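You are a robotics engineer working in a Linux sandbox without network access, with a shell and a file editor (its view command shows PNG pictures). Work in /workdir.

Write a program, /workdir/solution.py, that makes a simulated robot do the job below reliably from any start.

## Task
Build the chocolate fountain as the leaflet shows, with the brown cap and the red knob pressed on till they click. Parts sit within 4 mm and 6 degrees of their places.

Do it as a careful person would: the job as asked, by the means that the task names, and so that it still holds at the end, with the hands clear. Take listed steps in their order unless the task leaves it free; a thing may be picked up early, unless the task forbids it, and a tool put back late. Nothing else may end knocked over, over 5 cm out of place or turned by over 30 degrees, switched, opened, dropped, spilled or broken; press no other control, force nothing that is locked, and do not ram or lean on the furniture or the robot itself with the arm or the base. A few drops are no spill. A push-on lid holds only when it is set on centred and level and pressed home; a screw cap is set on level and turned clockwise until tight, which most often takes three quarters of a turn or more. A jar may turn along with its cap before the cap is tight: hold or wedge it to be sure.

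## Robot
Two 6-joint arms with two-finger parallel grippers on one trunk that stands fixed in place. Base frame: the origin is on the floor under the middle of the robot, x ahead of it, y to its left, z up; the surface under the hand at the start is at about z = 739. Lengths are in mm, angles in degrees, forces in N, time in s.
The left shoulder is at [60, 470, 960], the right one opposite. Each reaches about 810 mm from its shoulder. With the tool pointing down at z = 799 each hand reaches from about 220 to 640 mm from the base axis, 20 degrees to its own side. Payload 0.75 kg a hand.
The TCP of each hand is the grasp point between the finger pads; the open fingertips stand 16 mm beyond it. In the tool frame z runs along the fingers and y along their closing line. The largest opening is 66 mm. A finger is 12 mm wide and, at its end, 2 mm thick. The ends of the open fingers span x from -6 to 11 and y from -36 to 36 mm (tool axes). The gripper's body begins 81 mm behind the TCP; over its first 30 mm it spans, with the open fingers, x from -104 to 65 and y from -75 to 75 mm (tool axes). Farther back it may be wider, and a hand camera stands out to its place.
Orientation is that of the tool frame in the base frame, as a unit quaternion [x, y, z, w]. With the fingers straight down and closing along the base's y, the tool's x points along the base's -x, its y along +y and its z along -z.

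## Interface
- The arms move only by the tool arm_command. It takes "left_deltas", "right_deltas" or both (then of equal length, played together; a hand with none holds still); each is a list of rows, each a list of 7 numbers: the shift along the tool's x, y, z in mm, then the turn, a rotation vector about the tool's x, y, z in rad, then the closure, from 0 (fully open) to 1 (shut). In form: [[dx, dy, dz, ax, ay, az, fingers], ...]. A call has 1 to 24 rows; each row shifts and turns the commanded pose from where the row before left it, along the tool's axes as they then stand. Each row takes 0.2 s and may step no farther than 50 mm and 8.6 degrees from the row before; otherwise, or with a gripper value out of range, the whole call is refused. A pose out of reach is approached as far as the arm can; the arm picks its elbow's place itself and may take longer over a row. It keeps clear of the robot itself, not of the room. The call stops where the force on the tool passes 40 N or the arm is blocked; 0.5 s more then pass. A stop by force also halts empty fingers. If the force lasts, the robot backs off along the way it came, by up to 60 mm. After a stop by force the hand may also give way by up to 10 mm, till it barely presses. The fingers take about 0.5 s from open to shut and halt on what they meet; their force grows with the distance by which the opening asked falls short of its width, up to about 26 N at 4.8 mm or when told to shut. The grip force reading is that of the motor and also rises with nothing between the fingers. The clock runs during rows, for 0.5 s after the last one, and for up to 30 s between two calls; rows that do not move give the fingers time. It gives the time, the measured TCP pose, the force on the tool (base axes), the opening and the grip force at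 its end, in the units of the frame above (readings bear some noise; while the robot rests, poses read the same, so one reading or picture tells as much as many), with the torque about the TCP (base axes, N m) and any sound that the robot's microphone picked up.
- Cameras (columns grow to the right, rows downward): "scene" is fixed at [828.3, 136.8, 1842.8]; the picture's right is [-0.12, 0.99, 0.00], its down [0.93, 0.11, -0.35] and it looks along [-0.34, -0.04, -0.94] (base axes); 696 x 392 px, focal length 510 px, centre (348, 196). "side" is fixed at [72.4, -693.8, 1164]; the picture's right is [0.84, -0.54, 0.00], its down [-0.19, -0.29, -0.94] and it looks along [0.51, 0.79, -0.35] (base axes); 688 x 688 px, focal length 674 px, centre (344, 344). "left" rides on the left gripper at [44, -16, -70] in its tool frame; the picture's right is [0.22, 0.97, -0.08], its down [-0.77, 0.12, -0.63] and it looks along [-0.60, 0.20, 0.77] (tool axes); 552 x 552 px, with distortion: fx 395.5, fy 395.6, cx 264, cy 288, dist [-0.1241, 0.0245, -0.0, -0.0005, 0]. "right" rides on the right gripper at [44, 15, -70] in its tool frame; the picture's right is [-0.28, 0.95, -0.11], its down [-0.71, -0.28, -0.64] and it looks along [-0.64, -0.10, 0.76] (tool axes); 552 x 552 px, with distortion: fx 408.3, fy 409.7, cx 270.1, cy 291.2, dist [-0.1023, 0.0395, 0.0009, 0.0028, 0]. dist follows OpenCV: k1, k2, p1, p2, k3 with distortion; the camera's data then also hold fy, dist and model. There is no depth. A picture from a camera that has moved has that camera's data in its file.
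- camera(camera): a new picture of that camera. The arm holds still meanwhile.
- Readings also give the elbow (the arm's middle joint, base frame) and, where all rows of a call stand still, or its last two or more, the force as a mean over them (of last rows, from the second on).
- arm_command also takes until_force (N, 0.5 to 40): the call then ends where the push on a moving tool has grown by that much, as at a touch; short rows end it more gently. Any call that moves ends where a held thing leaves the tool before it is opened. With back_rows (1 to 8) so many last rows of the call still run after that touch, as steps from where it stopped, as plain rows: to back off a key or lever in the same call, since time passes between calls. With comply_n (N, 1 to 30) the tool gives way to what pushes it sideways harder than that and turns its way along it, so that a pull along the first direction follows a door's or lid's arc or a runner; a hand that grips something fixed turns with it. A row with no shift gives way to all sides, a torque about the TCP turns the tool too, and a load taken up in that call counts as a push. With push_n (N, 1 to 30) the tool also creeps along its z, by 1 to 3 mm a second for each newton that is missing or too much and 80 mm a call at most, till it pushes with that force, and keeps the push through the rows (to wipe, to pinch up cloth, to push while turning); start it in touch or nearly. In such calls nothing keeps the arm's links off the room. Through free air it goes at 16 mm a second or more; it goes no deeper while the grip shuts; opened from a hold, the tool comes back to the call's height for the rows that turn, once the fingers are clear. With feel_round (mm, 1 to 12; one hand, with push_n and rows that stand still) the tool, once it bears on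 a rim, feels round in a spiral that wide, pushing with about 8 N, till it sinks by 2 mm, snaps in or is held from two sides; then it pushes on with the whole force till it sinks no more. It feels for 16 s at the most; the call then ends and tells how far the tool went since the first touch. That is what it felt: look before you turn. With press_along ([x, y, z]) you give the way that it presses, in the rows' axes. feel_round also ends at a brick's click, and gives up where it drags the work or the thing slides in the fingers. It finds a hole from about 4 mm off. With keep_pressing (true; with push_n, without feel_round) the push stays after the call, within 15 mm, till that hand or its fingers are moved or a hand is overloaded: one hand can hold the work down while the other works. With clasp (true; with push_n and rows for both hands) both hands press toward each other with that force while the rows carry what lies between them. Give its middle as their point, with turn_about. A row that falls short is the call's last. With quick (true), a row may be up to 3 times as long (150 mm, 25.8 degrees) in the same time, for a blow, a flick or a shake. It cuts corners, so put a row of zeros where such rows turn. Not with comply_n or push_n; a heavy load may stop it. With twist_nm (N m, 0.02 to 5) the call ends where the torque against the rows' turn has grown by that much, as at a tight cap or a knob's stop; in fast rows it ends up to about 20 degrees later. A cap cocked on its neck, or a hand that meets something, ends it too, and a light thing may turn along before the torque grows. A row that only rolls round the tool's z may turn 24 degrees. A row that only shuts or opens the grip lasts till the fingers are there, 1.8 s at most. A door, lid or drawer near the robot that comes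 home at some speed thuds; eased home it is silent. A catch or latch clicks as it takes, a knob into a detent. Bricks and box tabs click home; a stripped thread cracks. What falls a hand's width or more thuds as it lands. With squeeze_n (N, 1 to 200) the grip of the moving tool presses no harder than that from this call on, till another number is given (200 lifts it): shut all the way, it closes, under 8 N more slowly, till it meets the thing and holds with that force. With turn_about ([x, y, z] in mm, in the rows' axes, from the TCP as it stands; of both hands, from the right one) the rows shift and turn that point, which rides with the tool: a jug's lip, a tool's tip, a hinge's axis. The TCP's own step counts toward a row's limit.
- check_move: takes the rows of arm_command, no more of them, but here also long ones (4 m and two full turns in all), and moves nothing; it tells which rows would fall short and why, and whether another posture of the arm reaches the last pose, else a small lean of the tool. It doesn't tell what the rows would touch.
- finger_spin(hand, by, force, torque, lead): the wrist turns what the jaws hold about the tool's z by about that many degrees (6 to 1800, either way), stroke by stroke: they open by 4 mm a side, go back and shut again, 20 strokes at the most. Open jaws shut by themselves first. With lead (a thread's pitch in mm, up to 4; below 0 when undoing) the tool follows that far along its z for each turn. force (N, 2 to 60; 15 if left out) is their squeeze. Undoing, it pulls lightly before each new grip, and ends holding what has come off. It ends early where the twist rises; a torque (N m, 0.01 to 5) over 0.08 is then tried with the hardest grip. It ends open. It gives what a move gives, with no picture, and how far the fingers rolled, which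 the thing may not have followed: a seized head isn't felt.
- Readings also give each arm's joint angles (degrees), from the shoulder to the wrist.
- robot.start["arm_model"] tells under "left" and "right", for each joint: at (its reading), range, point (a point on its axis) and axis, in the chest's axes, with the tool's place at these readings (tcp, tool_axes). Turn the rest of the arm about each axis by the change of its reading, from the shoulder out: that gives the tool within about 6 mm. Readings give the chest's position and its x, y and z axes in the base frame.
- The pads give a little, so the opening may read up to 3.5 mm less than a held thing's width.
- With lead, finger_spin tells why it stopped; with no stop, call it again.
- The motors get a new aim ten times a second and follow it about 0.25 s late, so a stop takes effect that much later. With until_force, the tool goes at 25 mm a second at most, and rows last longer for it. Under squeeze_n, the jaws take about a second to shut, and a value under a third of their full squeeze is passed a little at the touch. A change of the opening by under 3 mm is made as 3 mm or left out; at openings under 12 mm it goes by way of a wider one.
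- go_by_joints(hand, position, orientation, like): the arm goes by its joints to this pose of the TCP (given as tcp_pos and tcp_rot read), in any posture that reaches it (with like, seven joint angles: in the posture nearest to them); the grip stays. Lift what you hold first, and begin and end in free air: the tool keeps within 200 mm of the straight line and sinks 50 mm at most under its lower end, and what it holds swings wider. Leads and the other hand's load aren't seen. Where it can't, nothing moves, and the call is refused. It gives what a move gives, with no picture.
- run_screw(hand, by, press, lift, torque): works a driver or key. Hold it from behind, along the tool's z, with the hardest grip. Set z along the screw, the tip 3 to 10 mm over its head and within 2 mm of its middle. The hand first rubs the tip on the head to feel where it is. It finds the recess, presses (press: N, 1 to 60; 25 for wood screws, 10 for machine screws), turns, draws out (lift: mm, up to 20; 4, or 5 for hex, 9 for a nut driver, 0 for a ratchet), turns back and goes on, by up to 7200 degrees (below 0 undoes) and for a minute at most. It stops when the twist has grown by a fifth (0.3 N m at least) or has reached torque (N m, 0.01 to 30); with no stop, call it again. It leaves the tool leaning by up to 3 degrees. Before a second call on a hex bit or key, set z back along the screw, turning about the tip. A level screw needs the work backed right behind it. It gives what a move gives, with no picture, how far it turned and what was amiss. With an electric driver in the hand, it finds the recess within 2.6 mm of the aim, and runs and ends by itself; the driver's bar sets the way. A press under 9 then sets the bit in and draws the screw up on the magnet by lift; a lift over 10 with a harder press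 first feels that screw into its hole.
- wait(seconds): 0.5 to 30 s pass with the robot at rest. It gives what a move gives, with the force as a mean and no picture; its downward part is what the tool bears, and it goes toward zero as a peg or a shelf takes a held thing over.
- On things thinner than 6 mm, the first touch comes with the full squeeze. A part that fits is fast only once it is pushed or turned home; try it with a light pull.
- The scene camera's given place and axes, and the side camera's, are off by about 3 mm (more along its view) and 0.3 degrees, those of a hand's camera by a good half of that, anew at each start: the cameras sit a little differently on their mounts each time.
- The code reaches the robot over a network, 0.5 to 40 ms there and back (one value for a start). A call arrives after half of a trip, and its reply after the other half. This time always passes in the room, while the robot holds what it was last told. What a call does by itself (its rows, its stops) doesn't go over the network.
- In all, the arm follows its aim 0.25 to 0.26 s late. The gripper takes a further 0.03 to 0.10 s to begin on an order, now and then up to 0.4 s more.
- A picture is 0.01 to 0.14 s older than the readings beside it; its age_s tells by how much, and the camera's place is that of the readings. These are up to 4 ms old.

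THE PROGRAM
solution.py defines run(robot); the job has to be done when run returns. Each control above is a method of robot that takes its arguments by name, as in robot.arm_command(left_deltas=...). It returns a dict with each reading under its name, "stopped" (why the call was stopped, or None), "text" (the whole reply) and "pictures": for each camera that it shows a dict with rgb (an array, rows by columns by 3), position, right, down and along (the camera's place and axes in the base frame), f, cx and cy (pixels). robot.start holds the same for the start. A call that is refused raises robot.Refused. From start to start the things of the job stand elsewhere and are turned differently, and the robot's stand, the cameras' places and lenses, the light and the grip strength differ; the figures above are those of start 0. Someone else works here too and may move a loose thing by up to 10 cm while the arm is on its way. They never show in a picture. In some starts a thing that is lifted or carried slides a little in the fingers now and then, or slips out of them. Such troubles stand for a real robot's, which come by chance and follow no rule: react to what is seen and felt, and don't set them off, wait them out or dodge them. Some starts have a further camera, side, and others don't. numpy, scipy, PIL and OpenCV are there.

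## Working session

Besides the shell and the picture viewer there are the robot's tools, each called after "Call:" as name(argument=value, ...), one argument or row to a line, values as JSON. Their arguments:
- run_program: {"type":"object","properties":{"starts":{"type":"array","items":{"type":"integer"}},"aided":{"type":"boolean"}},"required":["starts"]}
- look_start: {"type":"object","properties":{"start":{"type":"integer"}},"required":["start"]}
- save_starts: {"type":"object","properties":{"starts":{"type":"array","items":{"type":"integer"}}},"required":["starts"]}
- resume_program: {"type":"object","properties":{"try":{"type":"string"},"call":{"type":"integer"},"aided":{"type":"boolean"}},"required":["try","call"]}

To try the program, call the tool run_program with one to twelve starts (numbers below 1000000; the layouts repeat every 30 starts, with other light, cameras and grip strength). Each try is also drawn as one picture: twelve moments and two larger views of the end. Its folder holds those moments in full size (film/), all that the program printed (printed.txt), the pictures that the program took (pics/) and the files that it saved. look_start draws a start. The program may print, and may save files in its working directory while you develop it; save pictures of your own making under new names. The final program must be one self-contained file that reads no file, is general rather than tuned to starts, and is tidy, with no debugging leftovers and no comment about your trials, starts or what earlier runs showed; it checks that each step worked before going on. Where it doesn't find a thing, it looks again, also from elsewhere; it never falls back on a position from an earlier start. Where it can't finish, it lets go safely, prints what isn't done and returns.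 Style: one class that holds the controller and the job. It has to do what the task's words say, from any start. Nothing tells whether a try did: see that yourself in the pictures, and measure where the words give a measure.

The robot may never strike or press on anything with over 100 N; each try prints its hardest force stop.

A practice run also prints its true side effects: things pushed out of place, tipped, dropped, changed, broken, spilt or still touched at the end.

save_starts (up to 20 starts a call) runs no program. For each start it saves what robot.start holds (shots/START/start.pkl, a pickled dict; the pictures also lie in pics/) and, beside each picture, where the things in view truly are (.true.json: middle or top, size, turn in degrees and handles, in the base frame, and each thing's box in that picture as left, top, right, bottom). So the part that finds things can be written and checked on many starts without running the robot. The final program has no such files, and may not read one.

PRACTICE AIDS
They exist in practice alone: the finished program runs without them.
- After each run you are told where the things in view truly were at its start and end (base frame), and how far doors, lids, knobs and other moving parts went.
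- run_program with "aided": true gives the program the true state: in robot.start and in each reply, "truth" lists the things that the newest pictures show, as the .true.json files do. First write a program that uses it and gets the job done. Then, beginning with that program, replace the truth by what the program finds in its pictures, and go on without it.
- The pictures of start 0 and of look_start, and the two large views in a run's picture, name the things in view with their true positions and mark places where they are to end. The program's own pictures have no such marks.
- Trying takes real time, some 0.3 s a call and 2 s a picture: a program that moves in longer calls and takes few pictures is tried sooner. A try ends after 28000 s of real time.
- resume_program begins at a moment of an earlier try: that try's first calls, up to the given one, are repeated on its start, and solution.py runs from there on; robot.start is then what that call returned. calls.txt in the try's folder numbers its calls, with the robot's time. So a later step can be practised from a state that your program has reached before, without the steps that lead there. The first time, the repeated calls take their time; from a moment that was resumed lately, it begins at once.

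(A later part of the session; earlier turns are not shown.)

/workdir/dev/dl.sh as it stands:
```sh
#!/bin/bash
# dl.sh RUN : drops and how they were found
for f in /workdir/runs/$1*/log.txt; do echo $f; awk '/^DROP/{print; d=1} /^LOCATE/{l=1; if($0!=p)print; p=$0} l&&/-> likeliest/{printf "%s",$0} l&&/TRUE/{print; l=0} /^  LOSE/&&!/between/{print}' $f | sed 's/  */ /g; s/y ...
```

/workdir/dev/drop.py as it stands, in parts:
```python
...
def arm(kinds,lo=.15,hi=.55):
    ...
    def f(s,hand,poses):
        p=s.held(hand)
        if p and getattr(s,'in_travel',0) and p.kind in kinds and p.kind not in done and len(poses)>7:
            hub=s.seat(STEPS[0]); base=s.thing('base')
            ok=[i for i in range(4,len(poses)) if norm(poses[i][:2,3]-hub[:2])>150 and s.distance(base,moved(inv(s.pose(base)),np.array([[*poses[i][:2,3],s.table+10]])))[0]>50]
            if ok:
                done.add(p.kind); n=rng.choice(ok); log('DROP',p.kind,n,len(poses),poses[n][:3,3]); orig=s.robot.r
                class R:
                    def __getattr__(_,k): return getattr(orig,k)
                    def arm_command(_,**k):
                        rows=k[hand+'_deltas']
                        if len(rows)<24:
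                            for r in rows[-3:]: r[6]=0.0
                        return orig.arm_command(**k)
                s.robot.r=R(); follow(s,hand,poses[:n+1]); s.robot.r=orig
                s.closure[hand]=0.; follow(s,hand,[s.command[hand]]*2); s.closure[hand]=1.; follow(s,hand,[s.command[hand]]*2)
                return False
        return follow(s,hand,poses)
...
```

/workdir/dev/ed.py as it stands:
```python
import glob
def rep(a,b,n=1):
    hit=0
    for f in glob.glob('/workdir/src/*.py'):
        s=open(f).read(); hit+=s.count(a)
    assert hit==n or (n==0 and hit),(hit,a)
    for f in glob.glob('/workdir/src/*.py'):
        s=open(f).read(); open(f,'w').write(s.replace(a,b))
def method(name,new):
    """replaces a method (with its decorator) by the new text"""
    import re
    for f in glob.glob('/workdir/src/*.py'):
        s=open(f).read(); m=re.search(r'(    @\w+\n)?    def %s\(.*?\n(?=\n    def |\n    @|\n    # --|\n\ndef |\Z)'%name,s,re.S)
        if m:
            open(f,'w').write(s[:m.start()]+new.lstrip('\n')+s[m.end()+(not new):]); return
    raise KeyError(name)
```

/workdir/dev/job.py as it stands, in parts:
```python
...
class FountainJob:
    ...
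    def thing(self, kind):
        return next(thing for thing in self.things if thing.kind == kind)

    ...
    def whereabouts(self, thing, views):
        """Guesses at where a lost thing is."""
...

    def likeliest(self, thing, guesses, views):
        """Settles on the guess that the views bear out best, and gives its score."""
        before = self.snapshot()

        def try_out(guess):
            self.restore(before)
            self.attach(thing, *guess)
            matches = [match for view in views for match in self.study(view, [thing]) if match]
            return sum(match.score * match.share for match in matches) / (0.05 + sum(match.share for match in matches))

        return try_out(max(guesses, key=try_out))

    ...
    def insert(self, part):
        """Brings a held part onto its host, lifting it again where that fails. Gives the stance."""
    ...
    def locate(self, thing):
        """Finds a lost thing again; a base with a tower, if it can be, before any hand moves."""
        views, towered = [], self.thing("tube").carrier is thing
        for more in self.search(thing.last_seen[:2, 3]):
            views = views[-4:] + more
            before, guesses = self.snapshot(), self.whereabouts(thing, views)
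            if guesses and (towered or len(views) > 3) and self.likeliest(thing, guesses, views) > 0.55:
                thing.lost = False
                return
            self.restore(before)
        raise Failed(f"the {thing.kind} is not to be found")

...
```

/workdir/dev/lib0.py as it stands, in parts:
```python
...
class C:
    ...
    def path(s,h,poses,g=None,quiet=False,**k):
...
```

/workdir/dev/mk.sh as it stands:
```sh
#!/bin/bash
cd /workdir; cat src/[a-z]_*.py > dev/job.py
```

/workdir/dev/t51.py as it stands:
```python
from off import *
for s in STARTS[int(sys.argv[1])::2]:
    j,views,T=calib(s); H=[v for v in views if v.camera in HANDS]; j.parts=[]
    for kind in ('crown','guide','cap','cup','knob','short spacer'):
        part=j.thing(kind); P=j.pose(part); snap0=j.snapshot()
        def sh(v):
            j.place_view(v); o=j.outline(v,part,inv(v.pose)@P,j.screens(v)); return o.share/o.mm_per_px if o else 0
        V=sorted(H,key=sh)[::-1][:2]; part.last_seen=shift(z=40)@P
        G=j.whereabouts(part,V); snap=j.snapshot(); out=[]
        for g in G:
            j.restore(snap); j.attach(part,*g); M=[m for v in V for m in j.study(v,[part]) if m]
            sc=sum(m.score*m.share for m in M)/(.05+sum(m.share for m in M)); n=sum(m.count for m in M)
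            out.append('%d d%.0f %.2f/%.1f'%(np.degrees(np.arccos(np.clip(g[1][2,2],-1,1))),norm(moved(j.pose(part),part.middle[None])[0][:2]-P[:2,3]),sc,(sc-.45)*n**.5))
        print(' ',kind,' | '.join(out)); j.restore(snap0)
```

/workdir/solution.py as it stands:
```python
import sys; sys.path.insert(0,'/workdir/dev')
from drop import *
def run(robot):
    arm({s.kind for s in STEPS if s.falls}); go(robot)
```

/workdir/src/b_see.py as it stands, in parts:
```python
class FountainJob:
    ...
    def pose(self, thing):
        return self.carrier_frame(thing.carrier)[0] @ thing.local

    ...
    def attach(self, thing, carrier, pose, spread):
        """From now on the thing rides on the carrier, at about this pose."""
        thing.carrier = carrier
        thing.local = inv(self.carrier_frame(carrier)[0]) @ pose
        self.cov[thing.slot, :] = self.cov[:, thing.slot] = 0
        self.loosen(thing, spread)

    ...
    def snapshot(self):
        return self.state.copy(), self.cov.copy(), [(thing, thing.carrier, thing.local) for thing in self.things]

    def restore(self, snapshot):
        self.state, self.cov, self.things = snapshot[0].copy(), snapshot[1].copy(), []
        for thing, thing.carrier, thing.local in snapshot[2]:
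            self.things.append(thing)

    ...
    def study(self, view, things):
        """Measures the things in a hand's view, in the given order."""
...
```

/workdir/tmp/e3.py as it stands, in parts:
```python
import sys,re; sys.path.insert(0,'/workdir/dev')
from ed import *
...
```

```bash
cd /workdir && export OMP_NUM_THREADS=1; sed -i 's/part=j.thing(kind); P/part=j.thing(kind); part.step=[e for e in STEPS if e.kind==kind][0]; P/' dev/t51.py; cd dev; (python3 t51.py 0 > ../tmp/o0 2>&1 & python3 t51.py 1 > ../tmp/o1 2>&1; wait); cat ../tmp/o0 ../tmp/o1 | grep -v '^[0-9]' | sort | sed 's/ d[0-9] / /g; s/0\./\./g' | cut -c1-150
```

```text
  cap 0 .76/2.6 | 90 .61/1.3 | 90 .52/.6 | 180 .63/1.7
  cap 0 .84/3.6 | 90 .68/2.0 | 90 .61/1.6 | 180 .75/3.0
  cap 0 .85/3.2 | 90 .71/2.0 | 90 .67/2.0
  cap 0 .90/2.8 | 90 .67/1.2 | 90 .67/1.5 | 180 .63/1.2
  cap 0 .90/4.0 | 90 .62/1.4 | 90 .56/.9 | 180 .70/2.5
  cap 0 .92/4.0 | 90 .64/1.5 | 90 .55/.7 | 180 .71/2.4
  cap 0 .96/4.3 | 90 .66/1.8 | 90 .72/2.3 | 180 .52/.7
  cap 0 .96/4.5 | 90 d446 .80/1.9 | 90 d448 .75/1.7 | 180 .70/2.5
  cap 0 .88/3.3 | 90 .76/2.5 | 90 .74/2.3 | 180 .76/2.7
  cap 0 .93/4.2 | 90 d471 .73/2.2 | 90 d470 .59/1.2 | 180 .58/1.3
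  crown 0 .71/4.8 | 80 .39/-1.0 | 80 .39/-1.0 | 180 .48/.6
  crown 0 .75/5.1 | 80 d205 .51/1.0 | 80 d196 .54/1.3 | 180 .49/.6
  crown 0 .75/5.1 | 80 d439 .77/4.3 | 80 d439 .75/4.1 | 180 .47/.4
  crown 0 .79/5.5 | 80 .50/.7 | 80 d10 .49/.7 | 180 .51/1.1
  crown 0 .79/6.4 | 80 d366 .78/3.8 | 80 d365 .78/3.8 | 180 .51/1.1
  crown 0 .83/6.6 | 80 d147 .60/2.4 | 80 d145 .58/2.0 | 180 .58/2.2
  crown 0 .60/2.4 | 80 .45/-.1 | 80 .41/-.6
  crown 0 .69/4.3 | 80 d10 .46/.1 | 80 d10 .43/-.3 | 180 d209 .53/1.0
  crown 0 .85/6.9 | 80 d394 .67/3.0 | 80 d394 .62/2.4 | 180 .54/1.5
  crown 0 d427 .64/1.8 | 80 d417 .46/.1 | 80 d410 .47/.2
  cup 0 .70/3.6 | 90 d21 .44/-.1 | 90 d20 .35/-1.4 | 180 .62/2.1
  cup 0 .75/4.2 | 90 d267 .70/2.1 | 90 d265 .74/2.7 | 180 .67/2.7
  cup 0 .76/4.8 | 90 d75 .55/1.2 | 90 d78 .52/.9 | 180 .71/3.5
  cup 0 .81/4.6 | 90 d23 .61/1.7 | 90 d14 .51/.8 | 180 d416 .71/2.5
  cup 0 .83/5.0 | 90 d16 .55/1.1 | 90 d14 .50/.7 | 180 d342 .71/2.3
  cup 0 .84/5.2 | 90 d195 .76/3.7 | 90 d199 .71/2.7 | 180 .77/3.7
  cup 0 .85/5.8 | 90 d232 .68/2.1 | 90 d232 .69/1.9 | 180 .83/4.9
  cup 0 .76/4.0 | 90 d23 .56/1.2 | 90 d12 .50/.6 | 180 .72/2.9
  cup 0 .77/4.5 | 90 d182 .35/-1.0 | 90 d181 .27/-2.2 | 180 .70/3.1
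  cup 0 .81/5.0 | 90 d476 .72/1.9 | 90 d474 .65/1.6 | 180 .76/3.7
  guide 0 .82/3.6 | 112 d422 .66/1.7 | 112 d426 .57/1.0 | 180 .58/1.3
  guide 0 .85/5.4 | 112 d413 .69/2.7 | 112 d414 .50/.6
  guide 0 .86/5.1 | 112 .58/1.7 | 112 .50/.6
  guide 0 .88/4.5 | 112 d481 .69/2.6 | 112 d482 .61/1.8 | 180 .62/1.7
  guide 0 .89/5.1 | 112 d449 .55/1.1 | 112 d446 .52/.8 | 180 .52/.8
  guide 0 .89/5.4 | 112 d377 .69/2.6 | 112 d382 .60/1.6
  guide 0 .89/5.8 | 112 .53/1.1 | 112 .48/.3
  guide 0 .88/5.6 | 112 d325 .64/1.6 | 112 d315 .55/.9
  guide 0 .88/6.1 | 112 d514 .63/1.6 | 112 d513 .64/1.6
  guide 0 .91/5.7 | 112 .57/1.5 | 112 .55/1.4
  knob 0 .84/4.1 | 90 .55/1.0 | 90 .46/.1 | 180 .71/2.7
  knob 0 .88/4.3 | 90 .49/.4 | 90 .49/.4 | 180 .71/2.6
  knob 0 .88/4.4 | 90 .45/-.0 | 90 .46/.1 | 180 .76/3.2
  knob 0 .90/4.4 | 90 .59/1.3 | 90 .55/1.1 | 180 .73/2.8
  knob 0 .91/5.3 | 90 .56/1.2 | 90 .54/1.1 | 180 .73/3.2
  knob 0 .92/4.9 | 180 .70/2.5
  knob 0 .92/5.1 | 90 .49/.4 | 90 .47/.2 | 180 .77/3.5
  knob 0 .95/5.6 | 180 .75/3.3
  knob 0 .88/4.5 | 90 .50/.4 | 90 .45/-.0 | 180 .72/2.9
  knob 0 .90/3.8 | 90 .57/.9 | 90 .44/-.1 | 180 .75/2.5
  short spacer 0 .75/5.4 | 90 d255 .55/1.3 | 90 d250 .64/2.5
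  short spacer 0 .80/6.3 | 90 .44/-.1 | 90 .44/-.2
  short spacer 0 .82/6.0 | 90 d10 .41/-.6 | 90 d10 .45/.0
  short spacer 0 .83/6.7 | 90 d105 .62/2.6 | 90 d104 .62/2.6
  short spacer 0 .84/6.1 | 90 .47/.3 | 90 .47/.3
  short spacer 0 .85/6.2 | 90 d15 .60/2.4 | 90 d15 .60/2.3
  short spacer 0 .86/6.8 | 90 .48/.4 | 90 .48/.5
  short spacer 0 .88/7.8 | 90 d10 .46/.2 | 90 d12 .47/.4
  short spacer 0 .77/5.6 | 90 d192 .51/.7 | 90 d192 .51/.7
  short spacer 0 .83/7.2 | 90 d177 .58/1.7 | 90 d176 .58/1.7
```

```bash
cd /workdir && python3 - <<'EOF'
import sys; sys.path.insert(0,'/workdir/dev')
from ed import *
method("likeliest",'''
    def likeliest(self, thing, guesses, views, by_length=False):
        """Settles on the guess that the views bear out best, and gives its score.

        By length, an outline counts for more the more there is of it.
        """
        before = self.snapshot()

        def try_out(guess):
            self.restore(before)
            self.attach(thing, *guess)
            matches = [match for view in views for match in self.study(view, [thing]) if match]
            score = sum(match.score * match.share for match in matches) / (0.05 + sum(match.share for match in matches))
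            return (score - 0.45) * np.sqrt(sum(match.count for match in matches) * by_length), score

        return try_out(max(guesses, key=try_out))[1]
''')
rep('''            before, guesses = self.snapshot(), self.whereabouts(thing, views)
            if guesses and (towered or len(views) > 3) and self.likeliest(thing, guesses, views) > 0.55:
                thing.lost = False
                return
            self.restore(before)
''','''            if (towered or len(views) > 3) and (guesses := self.whereabouts(thing, views)):
                before, score = self.snapshot(), self.likeliest(thing, guesses, views, by_length=True)
                way = norm((self.pose(thing) - thing.last_seen)[:2, 3])
                if score > np.interp(way, (150, 300), (0.55, 0.75)):
                    thing.lost = False
                    return
                self.restore(before)
''')
rep('''before any hand moves."""''','''before any hand moves.

        The farther off it seems to be, the better it must fit.
        """''')
EOF
dev/mk.sh; sed -i 's/ok=\[i for i in range(4,len(poses)) if/ok=[i for i in range(4,len(poses)) if poses[i][2,3]<s.table+170+p.step.grip and/' dev/drop.py
```

```text
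(no output)
```

Call:
run_program(
  starts=[125,128,129,130,131,132],
  aided=true,
)

```text
start 125: the program crashed; ended at 0 s after 0 calls; force stops 0; side effects: none; picture: runs/045_start125/film.png
truly, at the start (base frame, mm): fountain base middle [460.0, -32.0, 778.0], turned -80.0 degrees; fountain basin middle [385.0, 193.0, 751.0], turned -75.0 degrees; shaft seal middle [343.0, 382.0, 739.0], turned -23.0 degrees; tower tube middle [575.0, 191.0, 800.0], turned -140.0 degrees; long spacer middle [663.0, -337.0, 751.0], turned -166.0 degrees; large tier middle [357.0, -277.0, 748.0], turned 149.0 degrees; short spacer middle [406.0, 335.0, 746.0], turned -99.0 degrees; medium tier middle [445.0, -416.0, 748.0], turned -177.0 degrees; short spacer middle [476.0, 441.0, 746.0], turned 42.0 degrees; small tier middle [475.0, -240.0, 748.0], turned 121.0 degrees; tower crown middle [617.0, 316.0, 747.0], turned -25.0 degrees; white auger middle [732.0, 416.0, 824.0], turned 39.0 degrees; auger guide middle [332.0, 9.0, 749.0], turned 0.0 degrees; skewer cup middle [499.0, -325.0, 768.0], turned -40.0 degrees; auger cap middle [574.0, -51.0, 744.0], turned -82.0 degrees; switch knob middle [320.0, -149.0, 743.0], turned 166.0 degrees
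truly, at the end (base frame, mm): fountain base middle [460.0, -32.0, 778.0], turned -80.0 degrees; fountain basin middle [385.0, 193.0, 751.0], turned -75.0 degrees; shaft seal middle [343.0, 382.0, 739.0], turned -23.0 degrees; tower tube middle [575.0, 191.0, 800.0], turned -140.0 degrees; long spacer middle [663.0, -337.0, 751.0], turned -166.0 degrees; large tier middle [357.0, -277.0, 748.0], turned 149.0 degrees; short spacer middle [406.0, 335.0, 746.0], turned -99.0 degrees; medium tier middle [445.0, -416.0, 748.0], turned -177.0 degrees; short spacer middle [476.0, 441.0, 746.0], turned 42.0 degrees; small tier middle [475.0, -240.0, 748.0], turned 121.0 degrees; tower crown middle [617.0, 316.0, 747.0], turned -25.0 degrees; white auger middle [732.0, 416.0, 824.0], turned 39.0 degrees; auger guide middle [332.0, 9.0, 749.0], turned 0.0 degrees; skewer cup middle [499.0, -325.0, 768.0], turned -40.0 degrees; auger cap middle [574.0, -51.0, 744.0], turned -82.0 degrees; switch knob middle [320.0, -149.0, 743.0], turned 166.0 degrees
Traceback (most recent call last):
  File "solution.py", line 4, in run
    arm({s.kind for s in STEPS if s.falls}); go(robot)
                                  ^^^^^^^
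AttributeError: 'types.SimpleNamespace' object has no attribute 'falls'. Did you mean: 'wall'?

start 128: the program crashed; ended at 0 s after 0 calls; force stops 0; side effects: none; picture: runs/045_start128/film.png
truly, at the start (base frame, mm): fountain base middle [473.0, -53.0, 790.0], turned -99.0 degrees; fountain basin middle [407.0, 236.0, 763.0], turned -101.0 degrees; shaft seal middle [578.0, 338.0, 751.0], turned 60.0 degrees; tower tube middle [516.0, 476.0, 811.0], turned 117.0 degrees; long spacer middle [560.0, 244.0, 763.0], turned 99.0 degrees; large tier middle [408.0, -280.0, 760.0], turned -87.0 degrees; short spacer middle [552.0, 181.0, 758.0], turned -83.0 degrees; medium tier middle [556.0, -281.0, 760.0], turned -170.0 degrees; short spacer middle [342.0, -402.0, 758.0], turned 134.0 degrees; small tier middle [569.0, -456.0, 760.0], turned -113.0 degrees; tower crown middle [737.0, 215.0, 759.0], turned -99.0 degrees; white auger middle [634.0, 158.0, 835.0], turned 57.0 degrees; auger guide middle [361.0, 38.0, 761.0], turned -47.0 degrees; skewer cup middle [659.0, -376.0, 780.0], turned -178.0 degrees; auger cap middle [305.0, -224.0, 756.0], turned -81.0 degrees; switch knob middle [320.0, -29.0, 755.0], turned -58.0 degrees
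truly, at the end (base frame, mm): fountain base middle [473.0, -53.0, 790.0], turned -99.0 degrees; fountain basin middle [407.0, 236.0, 763.0], turned -101.0 degrees; shaft seal middle [578.0, 338.0, 751.0], turned 60.0 degrees; tower tube middle [516.0, 476.0, 811.0], turned 117.0 degrees; long spacer middle [560.0, 244.0, 763.0], turned 99.0 degrees; large tier middle [408.0, -280.0, 760.0], turned -87.0 degrees; short spacer middle [552.0, 181.0, 758.0], turned -83.0 degrees; medium tier middle [556.0, -281.0, 760.0], turned -170.0 degrees; short spacer middle [342.0, -402.0, 758.0], turned 134.0 degrees; small tier middle [569.0, -456.0, 760.0], turned -113.0 degrees; tower crown middle [737.0, 215.0, 759.0], turned -99.0 degrees; white auger middle [634.0, 158.0, 835.0], turned 57.0 degrees; auger guide middle [361.0, 38.0, 761.0], turned -47.0 degrees; skewer cup middle [659.0, -376.0, 780.0], turned -178.0 degrees; auger cap middle [305.0, -224.0, 756.0], turned -81.0 degrees; switch knob middle [320.0, -29.0, 755.0], turned -58.0 degrees
Traceback (most recent call last):
  File "solution.py", line 4, in run
    arm({s.kind for s in STEPS if s.falls}); go(robot)
                                  ^^^^^^^
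AttributeError: 'types.SimpleNamespace' object has no attribute 'falls'. Did you mean: 'wall'?

start 129: the program crashed; ended at 0 s after 0 calls; force stops 0; side effects: none; picture: runs/045_start129/film.png
truly, at the start (base frame, mm): fountain base middle [531.0, 30.0, 794.0], turned -100.0 degrees; fountain basin middle [409.0, 293.0, 766.0], turned 97.0 degrees; shaft seal middle [419.0, 560.0, 754.0], turned 17.0 degrees; tower tube middle [607.0, 301.0, 816.0], turned 137.0 degrees; long spacer middle [348.0, -11.0, 766.0], turned 158.0 degrees; large tier middle [375.0, -213.0, 763.0], turned -90.0 degrees; short spacer middle [595.0, 424.0, 761.0], turned -46.0 degrees; medium tier middle [563.0, -309.0, 763.0], turned -136.0 degrees; short spacer middle [367.0, -351.0, 761.0], turned 101.0 degrees; small tier middle [582.0, -157.0, 763.0], turned 52.0 degrees; tower crown middle [398.0, 38.0, 762.0], turned 111.0 degrees; white auger middle [743.0, 386.0, 841.0], turned -29.0 degrees; auger guide middle [369.0, 431.0, 764.0], turned 78.0 degrees; skewer cup middle [769.0, -293.0, 783.0], turned -58.0 degrees; auger cap middle [479.0, 424.0, 759.0], turned -59.0 degrees; switch knob middle [377.0, 108.0, 757.0], turned 111.0 degrees
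truly, at the end (base frame, mm): fountain base middle [531.0, 30.0, 794.0], turned -100.0 degrees; fountain basin middle [409.0, 293.0, 766.0], turned 97.0 degrees; shaft seal middle [419.0, 560.0, 754.0], turned 17.0 degrees; tower tube middle [607.0, 301.0, 816.0], turned 137.0 degrees; long spacer middle [348.0, -11.0, 766.0], turned 158.0 degrees; large tier middle [375.0, -213.0, 763.0], turned -90.0 degrees; short spacer middle [595.0, 424.0, 761.0], turned -46.0 degrees; medium tier middle [563.0, -309.0, 763.0], turned -136.0 degrees; short spacer middle [367.0, -351.0, 761.0], turned 101.0 degrees; small tier middle [582.0, -157.0, 763.0], turned 52.0 degrees; tower crown middle [398.0, 38.0, 762.0], turned 111.0 degrees; white auger middle [743.0, 386.0, 841.0], turned -29.0 degrees; auger guide middle [369.0, 431.0, 764.0], turned 78.0 degrees; skewer cup middle [769.0, -293.0, 783.0], turned -58.0 degrees; auger cap middle [479.0, 424.0, 759.0], turned -59.0 degrees; switch knob middle [377.0, 108.0, 757.0], turned 111.0 degrees
Traceback (most recent call last):
  File "solution.py", line 4, in run
    arm({s.kind for s in STEPS if s.falls}); go(robot)
                                  ^^^^^^^
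AttributeError: 'types.SimpleNamespace' object has no attribute 'falls'. Did you mean: 'wall'?

start 130: the program crashed; ended at 0 s after 0 calls; force stops 0; side effects: none; picture: runs/045_start130/film.png
truly, at the start (base frame, mm): fountain base middle [427.0, 14.0, 785.0], turned -90.0 degrees; fountain basin middle [393.0, 235.0, 757.0], turned -104.0 degrees; shaft seal middle [602.0, 310.0, 746.0], turned -18.0 degrees; tower tube middle [591.0, 169.0, 806.0], turned -91.0 degrees; long spacer middle [652.0, 267.0, 757.0], turned 7.0 degrees; large tier middle [545.0, -262.0, 755.0], turned -87.0 degrees; short spacer middle [440.0, 393.0, 753.0], turned -12.0 degrees; medium tier middle [335.0, -230.0, 755.0], turned -7.0 degrees; short spacer middle [396.0, 439.0, 753.0], turned -29.0 degrees; small tier middle [500.0, -393.0, 755.0], turned -130.0 degrees; tower crown middle [362.0, -385.0, 753.0], turned -100.0 degrees; white auger middle [795.0, 403.0, 830.0], turned 5.0 degrees; auger guide middle [304.0, -99.0, 755.0], turned -167.0 degrees; skewer cup middle [744.0, -364.0, 774.0], turned -69.0 degrees; auger cap middle [530.0, -92.0, 751.0], turned -161.0 degrees; switch knob middle [431.0, -291.0, 749.0], turned 124.0 degrees
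truly, at the end (base frame, mm): fountain base middle [427.0, 14.0, 785.0], turned -90.0 degrees; fountain basin middle [393.0, 235.0, 757.0], turned -104.0 degrees; shaft seal middle [602.0, 310.0, 746.0], turned -18.0 degrees; tower tube middle [591.0, 169.0, 806.0], turned -91.0 degrees; long spacer middle [652.0, 267.0, 757.0], turned 7.0 degrees; large tier middle [545.0, -262.0, 755.0], turned -87.0 degrees; short spacer middle [440.0, 393.0, 753.0], turned -12.0 degrees; medium tier middle [335.0, -230.0, 755.0], turned -7.0 degrees; short spacer middle [396.0, 439.0, 753.0], turned -29.0 degrees; small tier middle [500.0, -393.0, 755.0], turned -130.0 degrees; tower crown middle [362.0, -385.0, 753.0], turned -100.0 degrees; white auger middle [795.0, 403.0, 830.0], turned 5.0 degrees; auger guide middle [304.0, -99.0, 755.0], turned -167.0 degrees; skewer cup middle [744.0, -364.0, 774.0], turned -69.0 degrees; auger cap middle [530.0, -92.0, 751.0], turned -161.0 degrees; switch knob middle [431.0, -291.0, 749.0], turned 124.0 degrees
Traceback (most recent call last):
  File "solution.py", line 4, in run
    arm({s.kind for s in STEPS if s.falls}); go(robot)
                                  ^^^^^^^
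AttributeError: 'types.SimpleNamespace' object has no attribute 'falls'. Did you mean: 'wall'?

start 131: the program crashed; ended at 0 s after 0 calls; force stops 0; side effects: none; picture: runs/045_start131/film.png
truly, at the start (base frame, mm): fountain base middle [477.0, 46.0, 794.0], turned 102.0 degrees; fountain basin middle [451.0, 289.0, 765.0], turned 79.0 degrees; shaft seal middle [399.0, 404.0, 754.0], turned -140.0 degrees; tower tube middle [726.0, 317.0, 816.0], turned -75.0 degrees; long spacer middle [438.0, 528.0, 765.0], turned -55.0 degrees; large tier middle [371.0, -194.0, 763.0], turned -160.0 degrees; short spacer middle [523.0, -310.0, 761.0], turned 144.0 degrees; medium tier middle [518.0, -165.0, 763.0], turned -74.0 degrees; short spacer middle [522.0, 406.0, 761.0], turned 97.0 degrees; small tier middle [363.0, -342.0, 763.0], turned -89.0 degrees; tower crown middle [600.0, 445.0, 762.0], turned -173.0 degrees; white auger middle [602.0, 263.0, 841.0], turned 96.0 degrees; auger guide middle [308.0, 261.0, 763.0], turned 177.0 degrees; skewer cup middle [594.0, -304.0, 783.0], turned 4.0 degrees; auger cap middle [316.0, -80.0, 759.0], turned -37.0 degrees; switch knob middle [605.0, -223.0, 757.0], turned -170.0 degrees
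truly, at the end (base frame, mm): fountain base middle [477.0, 46.0, 794.0], turned 102.0 degrees; fountain basin middle [451.0, 289.0, 765.0], turned 79.0 degrees; shaft seal middle [399.0, 404.0, 754.0], turned -140.0 degrees; tower tube middle [726.0, 317.0, 816.0], turned -75.0 degrees; long spacer middle [438.0, 528.0, 765.0], turned -55.0 degrees; large tier middle [371.0, -194.0, 763.0], turned -160.0 degrees; short spacer middle [523.0, -310.0, 761.0], turned 144.0 degrees; medium tier middle [518.0, -165.0, 763.0], turned -74.0 degrees; short spacer middle [522.0, 406.0, 761.0], turned 97.0 degrees; small tier middle [363.0, -342.0, 763.0], turned -89.0 degrees; tower crown middle [600.0, 445.0, 762.0], turned -173.0 degrees; white auger middle [602.0, 263.0, 841.0], turned 96.0 degrees; auger guide middle [308.0, 261.0, 763.0], turned 177.0 degrees; skewer cup middle [594.0, -304.0, 783.0], turned 4.0 degrees; auger cap middle [316.0, -80.0, 759.0], turned -37.0 degrees; switch knob middle [605.0, -223.0, 757.0], turned -170.0 degrees
Traceback (most recent call last):
  File "solution.py", line 4, in run
    arm({s.kind for s in STEPS if s.falls}); go(robot)
                                  ^^^^^^^
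AttributeError: 'types.SimpleNamespace' object has no attribute 'falls'. Did you mean: 'wall'?

start 132: the program crashed; ended at 0 s after 0 calls; force stops 0; side effects: none; picture: runs/045_start132/film.png
truly, at the start (base frame, mm): fountain base middle [448.0, 117.0, 782.0], turned -91.0 degrees; fountain basin middle [402.0, 388.0, 753.0], turned -96.0 degrees; shaft seal middle [307.0, 526.0, 742.0], turned -125.0 degrees; tower tube middle [555.0, 459.0, 803.0], turned -120.0 degrees; long spacer middle [572.0, -4.0, 753.0], turned -80.0 degrees; large tier middle [324.0, -106.0, 751.0], turned -97.0 degrees; short spacer middle [378.0, 605.0, 749.0], turned -176.0 degrees; medium tier middle [508.0, -104.0, 751.0], turned 137.0 degrees; short spacer middle [609.0, 584.0, 749.0], turned -87.0 degrees; small tier middle [469.0, -289.0, 751.0], turned 22.0 degrees; tower crown middle [317.0, -290.0, 750.0], turned -16.0 degrees; white auger middle [551.0, 295.0, 828.0], turned 90.0 degrees; auger guide middle [300.0, 116.0, 751.0], turned 170.0 degrees; skewer cup middle [618.0, -254.0, 771.0], turned -11.0 degrees; auger cap middle [523.0, 565.0, 747.0], turned -139.0 degrees; switch knob middle [316.0, 232.0, 745.0], turned 127.0 degrees
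truly, at the end (base frame, mm): fountain base middle [448.0, 117.0, 782.0], turned -91.0 degrees; fountain basin middle [402.0, 388.0, 753.0], turned -96.0 degrees; shaft seal middle [307.0, 526.0, 742.0], turned -125.0 degrees; tower tube middle [555.0, 459.0, 803.0], turned -120.0 degrees; long spacer middle [572.0, -4.0, 753.0], turned -80.0 degrees; large tier middle [324.0, -106.0, 751.0], turned -97.0 degrees; short spacer middle [378.0, 605.0, 749.0], turned -176.0 degrees; medium tier middle [508.0, -104.0, 751.0], turned 137.0 degrees; short spacer middle [609.0, 584.0, 749.0], turned -87.0 degrees; small tier middle [469.0, -289.0, 751.0], turned 22.0 degrees; tower crown middle [317.0, -290.0, 750.0], turned -16.0 degrees; white auger middle [551.0, 295.0, 828.0], turned 90.0 degrees; auger guide middle [300.0, 116.0, 751.0], turned 170.0 degrees; skewer cup middle [618.0, -254.0, 771.0], turned -11.0 degrees; auger cap middle [523.0, 565.0, 747.0], turned -139.0 degrees; switch knob middle [316.0, 232.0, 745.0], turned 127.0 degrees
Traceback (most recent call last):
  File "solution.py", line 4, in run
    arm({s.kind for s in STEPS if s.falls}); go(robot)
                                  ^^^^^^^
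AttributeError: 'types.SimpleNamespace' object has no attribute 'falls'. Did you mean: 'wall'?
```

```bash
cd /workdir && rm -rf runs/045_* && sed -i 's/arm({s.kind for s in STEPS if s.falls})/arm(set(FALLS))/' solution.py && sed -i 's/hub\[:2\])>150/hub[:2])>130/' dev/drop.py && cp solution.py dev/sol_drop.py && mkdir -p tmp/x_start1 && cd tmp/x_start1 && python3 -c "
import runpy; d=runpy.run_path('/workdir/solution.py'); d['arm'](set(d['FALLS'])); print('ok')"
```

```text
ok
```

Call:
run_program(
  starts=[125,129,130,131,132],
  aided=true,
)

```text
start 125: the program ran to its end; ended at 996 s after 782 calls; force stops 0; side effects: none; picture: runs/046_start125/film.png
truly, at the start (base frame, mm): fountain base middle [460.0, -32.0, 778.0], turned -80.0 degrees; fountain basin middle [385.0, 193.0, 751.0], turned -75.0 degrees; shaft seal middle [343.0, 382.0, 739.0], turned -23.0 degrees; tower tube middle [575.0, 191.0, 800.0], turned -140.0 degrees; long spacer middle [663.0, -337.0, 751.0], turned -166.0 degrees; large tier middle [357.0, -277.0, 748.0], turned 149.0 degrees; short spacer middle [406.0, 335.0, 746.0], turned -99.0 degrees; medium tier middle [445.0, -416.0, 748.0], turned -177.0 degrees; short spacer middle [476.0, 441.0, 746.0], turned 42.0 degrees; small tier middle [475.0, -240.0, 748.0], turned 121.0 degrees; tower crown middle [617.0, 316.0, 747.0], turned -25.0 degrees; white auger middle [732.0, 416.0, 824.0], turned 39.0 degrees; auger guide middle [332.0, 9.0, 749.0], turned 0.0 degrees; skewer cup middle [499.0, -325.0, 768.0], turned -40.0 degrees; auger cap middle [574.0, -51.0, 744.0], turned -82.0 degrees; switch knob middle [320.0, -149.0, 743.0], turned 166.0 degrees
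truly, at the end (base frame, mm): fountain base middle [448.0, -59.0, 778.0], turned -78.0 degrees; fountain basin middle [439.0, -16.0, 812.0], turned -125.0 degrees; tower tube middle [438.0, -15.0, 874.0], turned -64.0 degrees; long spacer middle [438.0, -14.0, 830.0], turned -93.0 degrees; large tier middle [438.0, -15.0, 845.0], turned -152.0 degrees; short spacer middle [438.0, -15.0, 908.0], turned -14.0 degrees; medium tier middle [439.0, -15.0, 882.0], turned -34.0 degrees; short spacer middle [439.0, -15.0, 871.0], turned -101.0 degrees; small tier middle [438.0, -15.0, 919.0], turned 175.0 degrees; tower crown middle [437.0, -14.0, 945.0], turned 103.0 degrees; white auger middle [650.0, 262.0, 747.0], turned 2.0 degrees; auger guide middle [332.0, 9.0, 749.0], turned 0.0 degrees; skewer cup middle [499.0, -325.0, 768.0], turned -40.0 degrees; auger cap middle [331.0, -59.0, 744.0], turned -174.0 degrees; switch knob middle [320.0, -149.0, 743.0], turned 166.0 degrees; basket rack middle [322.0, 678.0, 757.0], turned -81.0 degrees
The cap: the base is not where it was.
The short spacer: it is not between the fingers.
The tube: it is not between the fingers.
The long spacer: it is not between the fingers.
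The crown: it is not between the fingers.
The auger: it is not between the fingers.
Stopped: no hand can bring it to its place. Not done: auger, guide, cap, cup, knob.
CHECK off 377.6 90 auger tilt 377.6 90 auger unseen clicks 0

start 129: the program ran to its end; ended at 958 s after 762 calls; force stops 0; side effects: none; picture: runs/046_start129/film.png
truly, at the start (base frame, mm): fountain base middle [531.0, 30.0, 794.0], turned -100.0 degrees; fountain basin middle [409.0, 293.0, 766.0], turned 97.0 degrees; shaft seal middle [419.0, 560.0, 754.0], turned 17.0 degrees; tower tube middle [607.0, 301.0, 816.0], turned 137.0 degrees; long spacer middle [348.0, -11.0, 766.0], turned 158.0 degrees; large tier middle [375.0, -213.0, 763.0], turned -90.0 degrees; short spacer middle [595.0, 424.0, 761.0], turned -46.0 degrees; medium tier middle [563.0, -309.0, 763.0], turned -136.0 degrees; short spacer middle [367.0, -351.0, 761.0], turned 101.0 degrees; small tier middle [582.0, -157.0, 763.0], turned 52.0 degrees; tower crown middle [398.0, 38.0, 762.0], turned 111.0 degrees; white auger middle [743.0, 386.0, 841.0], turned -29.0 degrees; auger guide middle [369.0, 431.0, 764.0], turned 78.0 degrees; skewer cup middle [769.0, -293.0, 783.0], turned -58.0 degrees; auger cap middle [479.0, 424.0, 759.0], turned -59.0 degrees; switch knob middle [377.0, 108.0, 757.0], turned 111.0 degrees
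truly, at the end (base frame, mm): fountain base middle [531.0, 30.0, 794.0], turned -100.0 degrees; fountain basin middle [539.0, 75.0, 828.0], turned 113.0 degrees; tower tube middle [539.0, 76.0, 892.0], turned -126.0 degrees; long spacer middle [539.0, 77.0, 847.0], turned 174.0 degrees; large tier middle [538.0, 76.0, 862.0], turned 37.0 degrees; short spacer middle [539.0, 76.0, 889.0], turned 19.0 degrees; medium tier middle [539.0, 76.0, 900.0], turned -45.0 degrees; short spacer middle [538.0, 76.0, 926.0], turned 23.0 degrees; small tier middle [538.0, 76.0, 938.0], turned 14.0 degrees; tower crown middle [540.0, 76.0, 965.0], turned 91.0 degrees; white auger middle [677.0, 233.0, 762.0], turned -16.0 degrees; auger guide middle [369.0, 431.0, 764.0], turned 78.0 degrees; skewer cup middle [769.0, -293.0, 783.0], turned -58.0 degrees; auger cap middle [479.0, 424.0, 759.0], turned -59.0 degrees; switch knob middle [377.0, 108.0, 757.0], turned 111.0 degrees; egg basket middle [577.0, 596.0, 800.0], turned -122.0 degrees
The short spacer: it is not between the fingers.
The tube: it is not between the fingers.
The tube: it is not between the fingers.
The long spacer: it is not between the fingers.
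The crown: it is not between the fingers.
The auger: it is not between the fingers.
Stopped: no hand can bring it to its place. Not done: auger, guide, cap, cup, knob.
CHECK off 443.2 0 guide tilt 257.2 90 auger unseen clicks 0

start 130: the program ran to its end; ended at 998 s after 818 calls; force stops 0; side effects: none; picture: runs/046_start130/film.png
truly, at the start (base frame, mm): fountain base middle [427.0, 14.0, 785.0], turned -90.0 degrees; fountain basin middle [393.0, 235.0, 757.0], turned -104.0 degrees; shaft seal middle [602.0, 310.0, 746.0], turned -18.0 degrees; tower tube middle [591.0, 169.0, 806.0], turned -91.0 degrees; long spacer middle [652.0, 267.0, 757.0], turned 7.0 degrees; large tier middle [545.0, -262.0, 755.0], turned -87.0 degrees; short spacer middle [440.0, 393.0, 753.0], turned -12.0 degrees; medium tier middle [335.0, -230.0, 755.0], turned -7.0 degrees; short spacer middle [396.0, 439.0, 753.0], turned -29.0 degrees; small tier middle [500.0, -393.0, 755.0], turned -130.0 degrees; tower crown middle [362.0, -385.0, 753.0], turned -100.0 degrees; white auger middle [795.0, 403.0, 830.0], turned 5.0 degrees; auger guide middle [304.0, -99.0, 755.0], turned -167.0 degrees; skewer cup middle [744.0, -364.0, 774.0], turned -69.0 degrees; auger cap middle [530.0, -92.0, 751.0], turned -161.0 degrees; switch knob middle [431.0, -291.0, 749.0], turned 124.0 degrees
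truly, at the end (base frame, mm): fountain base middle [427.0, 14.0, 785.0], turned -90.0 degrees; fountain basin middle [427.0, 60.0, 818.0], turned -97.0 degrees; shaft seal middle [426.0, 60.0, 811.0], turned -64.0 degrees; tower tube middle [426.0, 60.0, 881.0], turned -112.0 degrees; large tier middle [426.0, 61.0, 852.0], turned 16.0 degrees; medium tier middle [426.0, 60.0, 888.0], turned 128.0 degrees; small tier middle [426.0, 61.0, 926.0], turned 29.0 degrees; tower crown middle [426.0, 61.0, 952.0], turned 29.0 degrees; white auger middle [663.0, 399.0, 753.0], turned -100.0 degrees; auger guide middle [304.0, -99.0, 755.0], turned -167.0 degrees; skewer cup middle [744.0, -364.0, 774.0], turned -69.0 degrees; auger cap middle [530.0, -92.0, 751.0], turned -161.0 degrees; switch knob middle [431.0, -291.0, 749.0], turned 124.0 degrees; egg basket middle [508.0, 560.0, 789.0], turned -82.0 degrees; basket rack middle [417.0, 687.0, 764.0], turned -68.0 degrees; egg basket middle [596.0, 546.0, 789.0], turned 31.0 degrees
The short spacer: it is not between the fingers.
The long spacer: it is not between the fingers.
The crown: it is not between the fingers.
The auger: it is not between the fingers.
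The auger: it has shifted in the fingers.
The auger: its spot is taken.
Stopped: it can't be set down as it is held. Not done: auger, guide, cap, cup, knob.
CHECK off 438.9 90 auger tilt 438.9 90 auger unseen clicks 0

start 131: the program ran to its end; ended at 283 s after 173 calls; force stops 0; side effects: none; picture: runs/046_start131/film.png
truly, at the start (base frame, mm): fountain base middle [477.0, 46.0, 794.0], turned 102.0 degrees; fountain basin middle [451.0, 289.0, 765.0], turned 79.0 degrees; shaft seal middle [399.0, 404.0, 754.0], turned -140.0 degrees; tower tube middle [726.0, 317.0, 816.0], turned -75.0 degrees; long spacer middle [438.0, 528.0, 765.0], turned -55.0 degrees; large tier middle [371.0, -194.0, 763.0], turned -160.0 degrees; short spacer middle [523.0, -310.0, 761.0], turned 144.0 degrees; medium tier middle [518.0, -165.0, 763.0], turned -74.0 degrees; short spacer middle [522.0, 406.0, 761.0], turned 97.0 degrees; small tier middle [363.0, -342.0, 763.0], turned -89.0 degrees; tower crown middle [600.0, 445.0, 762.0], turned -173.0 degrees; white auger middle [602.0, 263.0, 841.0], turned 96.0 degrees; auger guide middle [308.0, 261.0, 763.0], turned 177.0 degrees; skewer cup middle [594.0, -304.0, 783.0], turned 4.0 degrees; auger cap middle [316.0, -80.0, 759.0], turned -37.0 degrees; switch knob middle [605.0, -223.0, 757.0], turned -170.0 degrees
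truly, at the end (base frame, mm): fountain base middle [477.0, 46.0, 794.0], turned 102.0 degrees; fountain basin middle [486.0, 0.0, 829.0], turned 102.0 degrees; shaft seal middle [487.0, -1.0, 841.0], turned -26.0 degrees; tower tube middle [726.0, 317.0, 816.0], turned -75.0 degrees; long spacer middle [438.0, 528.0, 765.0], turned -55.0 degrees; large tier middle [371.0, -194.0, 763.0], turned -160.0 degrees; short spacer middle [523.0, -310.0, 761.0], turned 144.0 degrees; medium tier middle [518.0, -165.0, 763.0], turned -74.0 degrees; short spacer middle [534.0, 510.0, 772.0], turned 37.0 degrees; small tier middle [363.0, -342.0, 763.0], turned -89.0 degrees; tower crown middle [600.0, 445.0, 762.0], turned -173.0 degrees; white auger middle [602.0, 263.0, 841.0], turned 96.0 degrees; auger guide middle [308.0, 261.0, 763.0], turned 177.0 degrees; skewer cup middle [594.0, -304.0, 783.0], turned 4.0 degrees; auger cap middle [316.0, -80.0, 759.0], turned -37.0 degrees; switch knob middle [605.0, -223.0, 757.0], turned -170.0 degrees
The short spacer: it is not between the fingers.
The short spacer: the short spacer is not where it was.
The short spacer: no free way for the left hand.
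The short spacer: no free way for the left hand.
The short spacer: no free way for the left hand.
The short spacer: no free way for the left hand.
Stopped: it has gone wrong too often. Not done: seal, tube, long spacer, large tier, short spacer, medium tier, short spacer, small tier, crown, auger, guide, cap, cup, knob.
CHECK off 536.7 0 long spacer tilt 20.2 2 seal unseen clicks 0

start 132: the program ran to its end; ended at 1307 s after 1084 calls; force stops 0; side effects: none; picture: runs/046_start132/film.png
truly, at the start (base frame, mm): fountain base middle [448.0, 117.0, 782.0], turned -91.0 degrees; fountain basin middle [402.0, 388.0, 753.0], turned -96.0 degrees; shaft seal middle [307.0, 526.0, 742.0], turned -125.0 degrees; tower tube middle [555.0, 459.0, 803.0], turned -120.0 degrees; long spacer middle [572.0, -4.0, 753.0], turned -80.0 degrees; large tier middle [324.0, -106.0, 751.0], turned -97.0 degrees; short spacer middle [378.0, 605.0, 749.0], turned -176.0 degrees; medium tier middle [508.0, -104.0, 751.0], turned 137.0 degrees; short spacer middle [609.0, 584.0, 749.0], turned -87.0 degrees; small tier middle [469.0, -289.0, 751.0], turned 22.0 degrees; tower crown middle [317.0, -290.0, 750.0], turned -16.0 degrees; white auger middle [551.0, 295.0, 828.0], turned 90.0 degrees; auger guide middle [300.0, 116.0, 751.0], turned 170.0 degrees; skewer cup middle [618.0, -254.0, 771.0], turned -11.0 degrees; auger cap middle [523.0, 565.0, 747.0], turned -139.0 degrees; switch knob middle [316.0, 232.0, 745.0], turned 127.0 degrees
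truly, at the end (base frame, mm): fountain base middle [448.0, 117.0, 782.0], turned -91.0 degrees; fountain basin middle [449.0, 163.0, 816.0], turned -92.0 degrees; shaft seal middle [449.0, 164.0, 808.0], turned -153.0 degrees; tower tube middle [449.0, 164.0, 879.0], turned -5.0 degrees; large tier middle [449.0, 164.0, 849.0], turned -75.0 degrees; medium tier middle [449.0, 163.0, 886.0], turned -119.0 degrees; short spacer middle [448.0, 164.0, 912.0], turned -153.0 degrees; small tier middle [448.0, 165.0, 924.0], turned 148.0 degrees; tower crown middle [449.0, 164.0, 951.0], turned -79.0 degrees; auger guide middle [448.0, 164.0, 953.0], turned 157.0 degrees; skewer cup middle [480.0, 36.0, 781.0], turned -67.0 degrees; auger cap middle [449.0, 164.0, 983.0], turned -140.0 degrees; switch knob middle [408.0, 36.0, 769.0], turned 174.0 degrees; auger holder middle [551.0, 295.0, 766.0], turned -102.0 degrees
The short spacer: it is not between the fingers.
The tube: it is not between the fingers.
The large tier: the large tier is not where it was.
The crown: it is not between the fingers.
The auger: it is not between the fingers.
The cap: it is not between the fingers.
The cup: it is not between the fingers.
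The knob: it is not between the fingers.
CHECK off 2.1 1 small tier tilt 2.1 1 small tier unseen clicks 2
```

```bash
cd /workdir && dev/dl.sh 046 | grep -v "^LOCATE\|^DROP" | sed 's/-> likeliest //g; s/TRUE //' | cut -c1-120; python3 dev/lg.py 046:130 745 | cut -c1-330 | grep -v "STUCK in"; python3 dev/lg.py 046:131 150 | cut -c1-200 | grep -v "STUCK in" | head -14
```

```text
/workdir/runs/046_start125/log.txt
 LOSE @45 base the base is not where it was
 0.83 base [ 9.5 -44.9 -0.1] tilt 0 est [ 9.1 -44.9 0. ] tilt 0.0
 0.81 short spacer [ 34.6 456.1 0. ] tilt 0 est [ 36.8 457. -0. ] tilt 0.0
 0.82 tube [ 37.7 213.3 -43.5] tilt 93 est [ 37.6 214.6 -43.7] tilt 93.7
 0.85 long spacer [ 151.2 -238.8 0.7] tilt 0 est [ 150.4 -239.1 0. ] tilt 0.0
 0.78 crown [129.1 305.8 11.6] tilt 81 est [128.7 306.6 12.9] tilt 80.2
 0.61 auger [212.5 277.6 -71.2] tilt 90 est [212.4 259.5 -71.2] tilt 90.0
/workdir/runs/046_start129/log.txt
 0.82 short spacer [ 24.5 332.5 -0.2] tilt 0 est [ 25. 332.9 -0. ] tilt 0.0
 0.86 tube [-23.7 229.2 -44. ] tilt 93 est [-24.3 229.3 -43.7] tilt 93.7
 0.81 tube [-22.7 235.2 -44. ] tilt 93 est [-22.8 235.6 -43.7] tilt 93.7
 0.86 long spacer [-198.8 -74.7 0.3] tilt 0 est [-198.8 -74.4 0. ] tilt 0.0
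 0.71 crown [-136. -24.5 0.3] tilt 0 est [-136.1 -24.4 0. ] tilt 0.0
 0.78 auger [135.8 154.7 -71.5] tilt 90 est [135.2 154.7 -71.2] tilt 90.0
/workdir/runs/046_start130/log.txt
 0.83 short spacer [ 51.2 237. 0. ] tilt 0 est [ 51.3 238.5 -0. ] tilt 0.0
 0.83 long spacer [193.7 204.1 -0.3] tilt 0 est [194. 203.6 -0. ] tilt 0.0
 0.84 crown [ -93.4 -392.5 -0.4] tilt 0 est [ -95.3 -392.8 -0. ] tilt 0.0
 0.77 auger [372.8 346. 5.1] tilt 6 est [375.4 344.3 5.9] tilt 2.0
 LOSE @810 auger None
/workdir/runs/046_start131/log.txt
 0.81 short spacer [ 25.6 405.6 10.4] tilt 90 est [ 23.3 406.8 11.5] tilt 90.0
 LOSE @162 short spacer 
 0.85 short spacer [ 46. 497.3 10.4] tilt 90 est [ 44.8 497.8 11.5] tilt 90.0
/workdir/runs/046_start132/log.txt
 0.83 short spacer [-22.7 304.8 -0.1] tilt 0 est [-24.8 303.8 -0. ] tilt 0.0
 LOSE @244 short spacer 
 0.78 tube [ -0.8 223.4 -43.7] tilt 93 est [ -2.5 222.9 -43.7] tilt 93.7
 0.82 short spacer [-49.5 367.5 -0.1] tilt 0 est [-52.2 366.5 0. ] tilt 0.0
 LOSE @364 large tier 
 0.83 large tier [ -60.4 -245.6 -0.1] tilt 0 est [ -58.6 -246.5 0. ] tilt 0.0
 0.71 crown [-153.9 -376.9 11.4] tilt 81 est [-152.5 -379.1 12.9] tilt 80.2
 0.82 auger [101.6 132.1 6.2] tilt 0 est [101. 132. 5.9] tilt 0.7
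 0.85 cap [ 34. 393.6 -0.2] tilt 90 est [ 30.6 393.8 0.3] tilt 90.0
 0.74 cup [ 77.1 -224.4 -13.8] tilt 91 est [ 76.3 -224.7 -13.7] tilt 90.0
 0.90 knob [-80.4 202. -0.3] tilt 0 est [-82.4 201.8 0. ] tilt 0.0
 (-4.8|-1.2,-0.5) (-5.3|-1.3,-0.4) (-8.0|-1.,-0.7) #748 r: auger 0.86; tube - #749 l: auger 0.81; tube - (-8.1|2.2,-4.1) -> thread False #754 l: auger -; tube - #756 r: auger 0.73; tube 0.93 #757 l: auger 0.81; tube - (46.0|-2.6,4.) (39.5|1.,0.5) (37.0|1.2,0.8) (31.2|-0.7,1.) (23.4|-0.3,0.3) (16.3|0.3,-0.2) (15.9|0.5,-0.5) (15.6
SET_DOWN @779 auger #783 l: auger -; block - (84.1|3.5,6.5) (73.0|0.9,1.5) (60.8|0.1,0.1) (48.4|0.1,1.) (41.8|-1.8,1.6 F5) (41.7|-5.7,1.2 F9) J (41.6|-3.2,1.4 F9) J (41.6|-0.5,0.8 F6) -> sink False (41.6|-0.5,0.8) (41.6|-0.1,1.4 F7) (41.5|-0.4,1.1 F10) -> sink False
SET_DOWN @795 auger
SET_DOWN @796 auger #799 l: auger -; block - (85.0|3.4,-2.4) (72.1|1.2,1.1) (61.3|-1.3,2.4) (57.6|-5.,2. F6) (57.7|-6.,0.9 F10) J (57.5|1.1,3.9 F8) J (57.1|-0.2,3.3 F8) -> sink False (57.1|-0.2,3.3) (57.4|-0.5,2.7 F9) -> sink False
LOSE @810 auger None <#811 gap 65.6 0.0 heard: thud>
END calls 814 t 997.8

LOSE @152 short spacer it is not between the fingers
LOCATE @154 short spacer #155 l:  #156 r:  #158 l:  #160 l:  -> likeliest 0.81
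TRUE short spacer [25.6 405.6 10.4] tilt 90 yaw 23 est [23.3 406.8 11.5] tilt 90.0
DRIFT @160 short spacer
TAKE @160 short spacer hand=left cost=7.54 drop=0.00 rise=35 gap=66.00 tilt=-45
MOVED short spacer [515. 417. 772.] [534. 510. 772.] 90 #162 l: spacer BAD 0.04
LOSE @162 short spacer
LOCATE @162 short spacer #163 l:  #164 r:  #166 l:  #168 l:  -> likeliest 0.85
TRUE short spacer [46. 497.3 10.4] tilt 90 yaw 7 est [44.8 497.8 11.5] tilt 90.0
DRIFT @168 short spacer
TAKE @168 short spacer hand=left cost=19.03 drop=0.00 rise=35 gap=66.00 tilt=-30
DRIFT @168 short spacer
TAKE @168 short spacer hand=left cost=19.03 drop=0.00 rise=35 gap=66.00 tilt=-30
```

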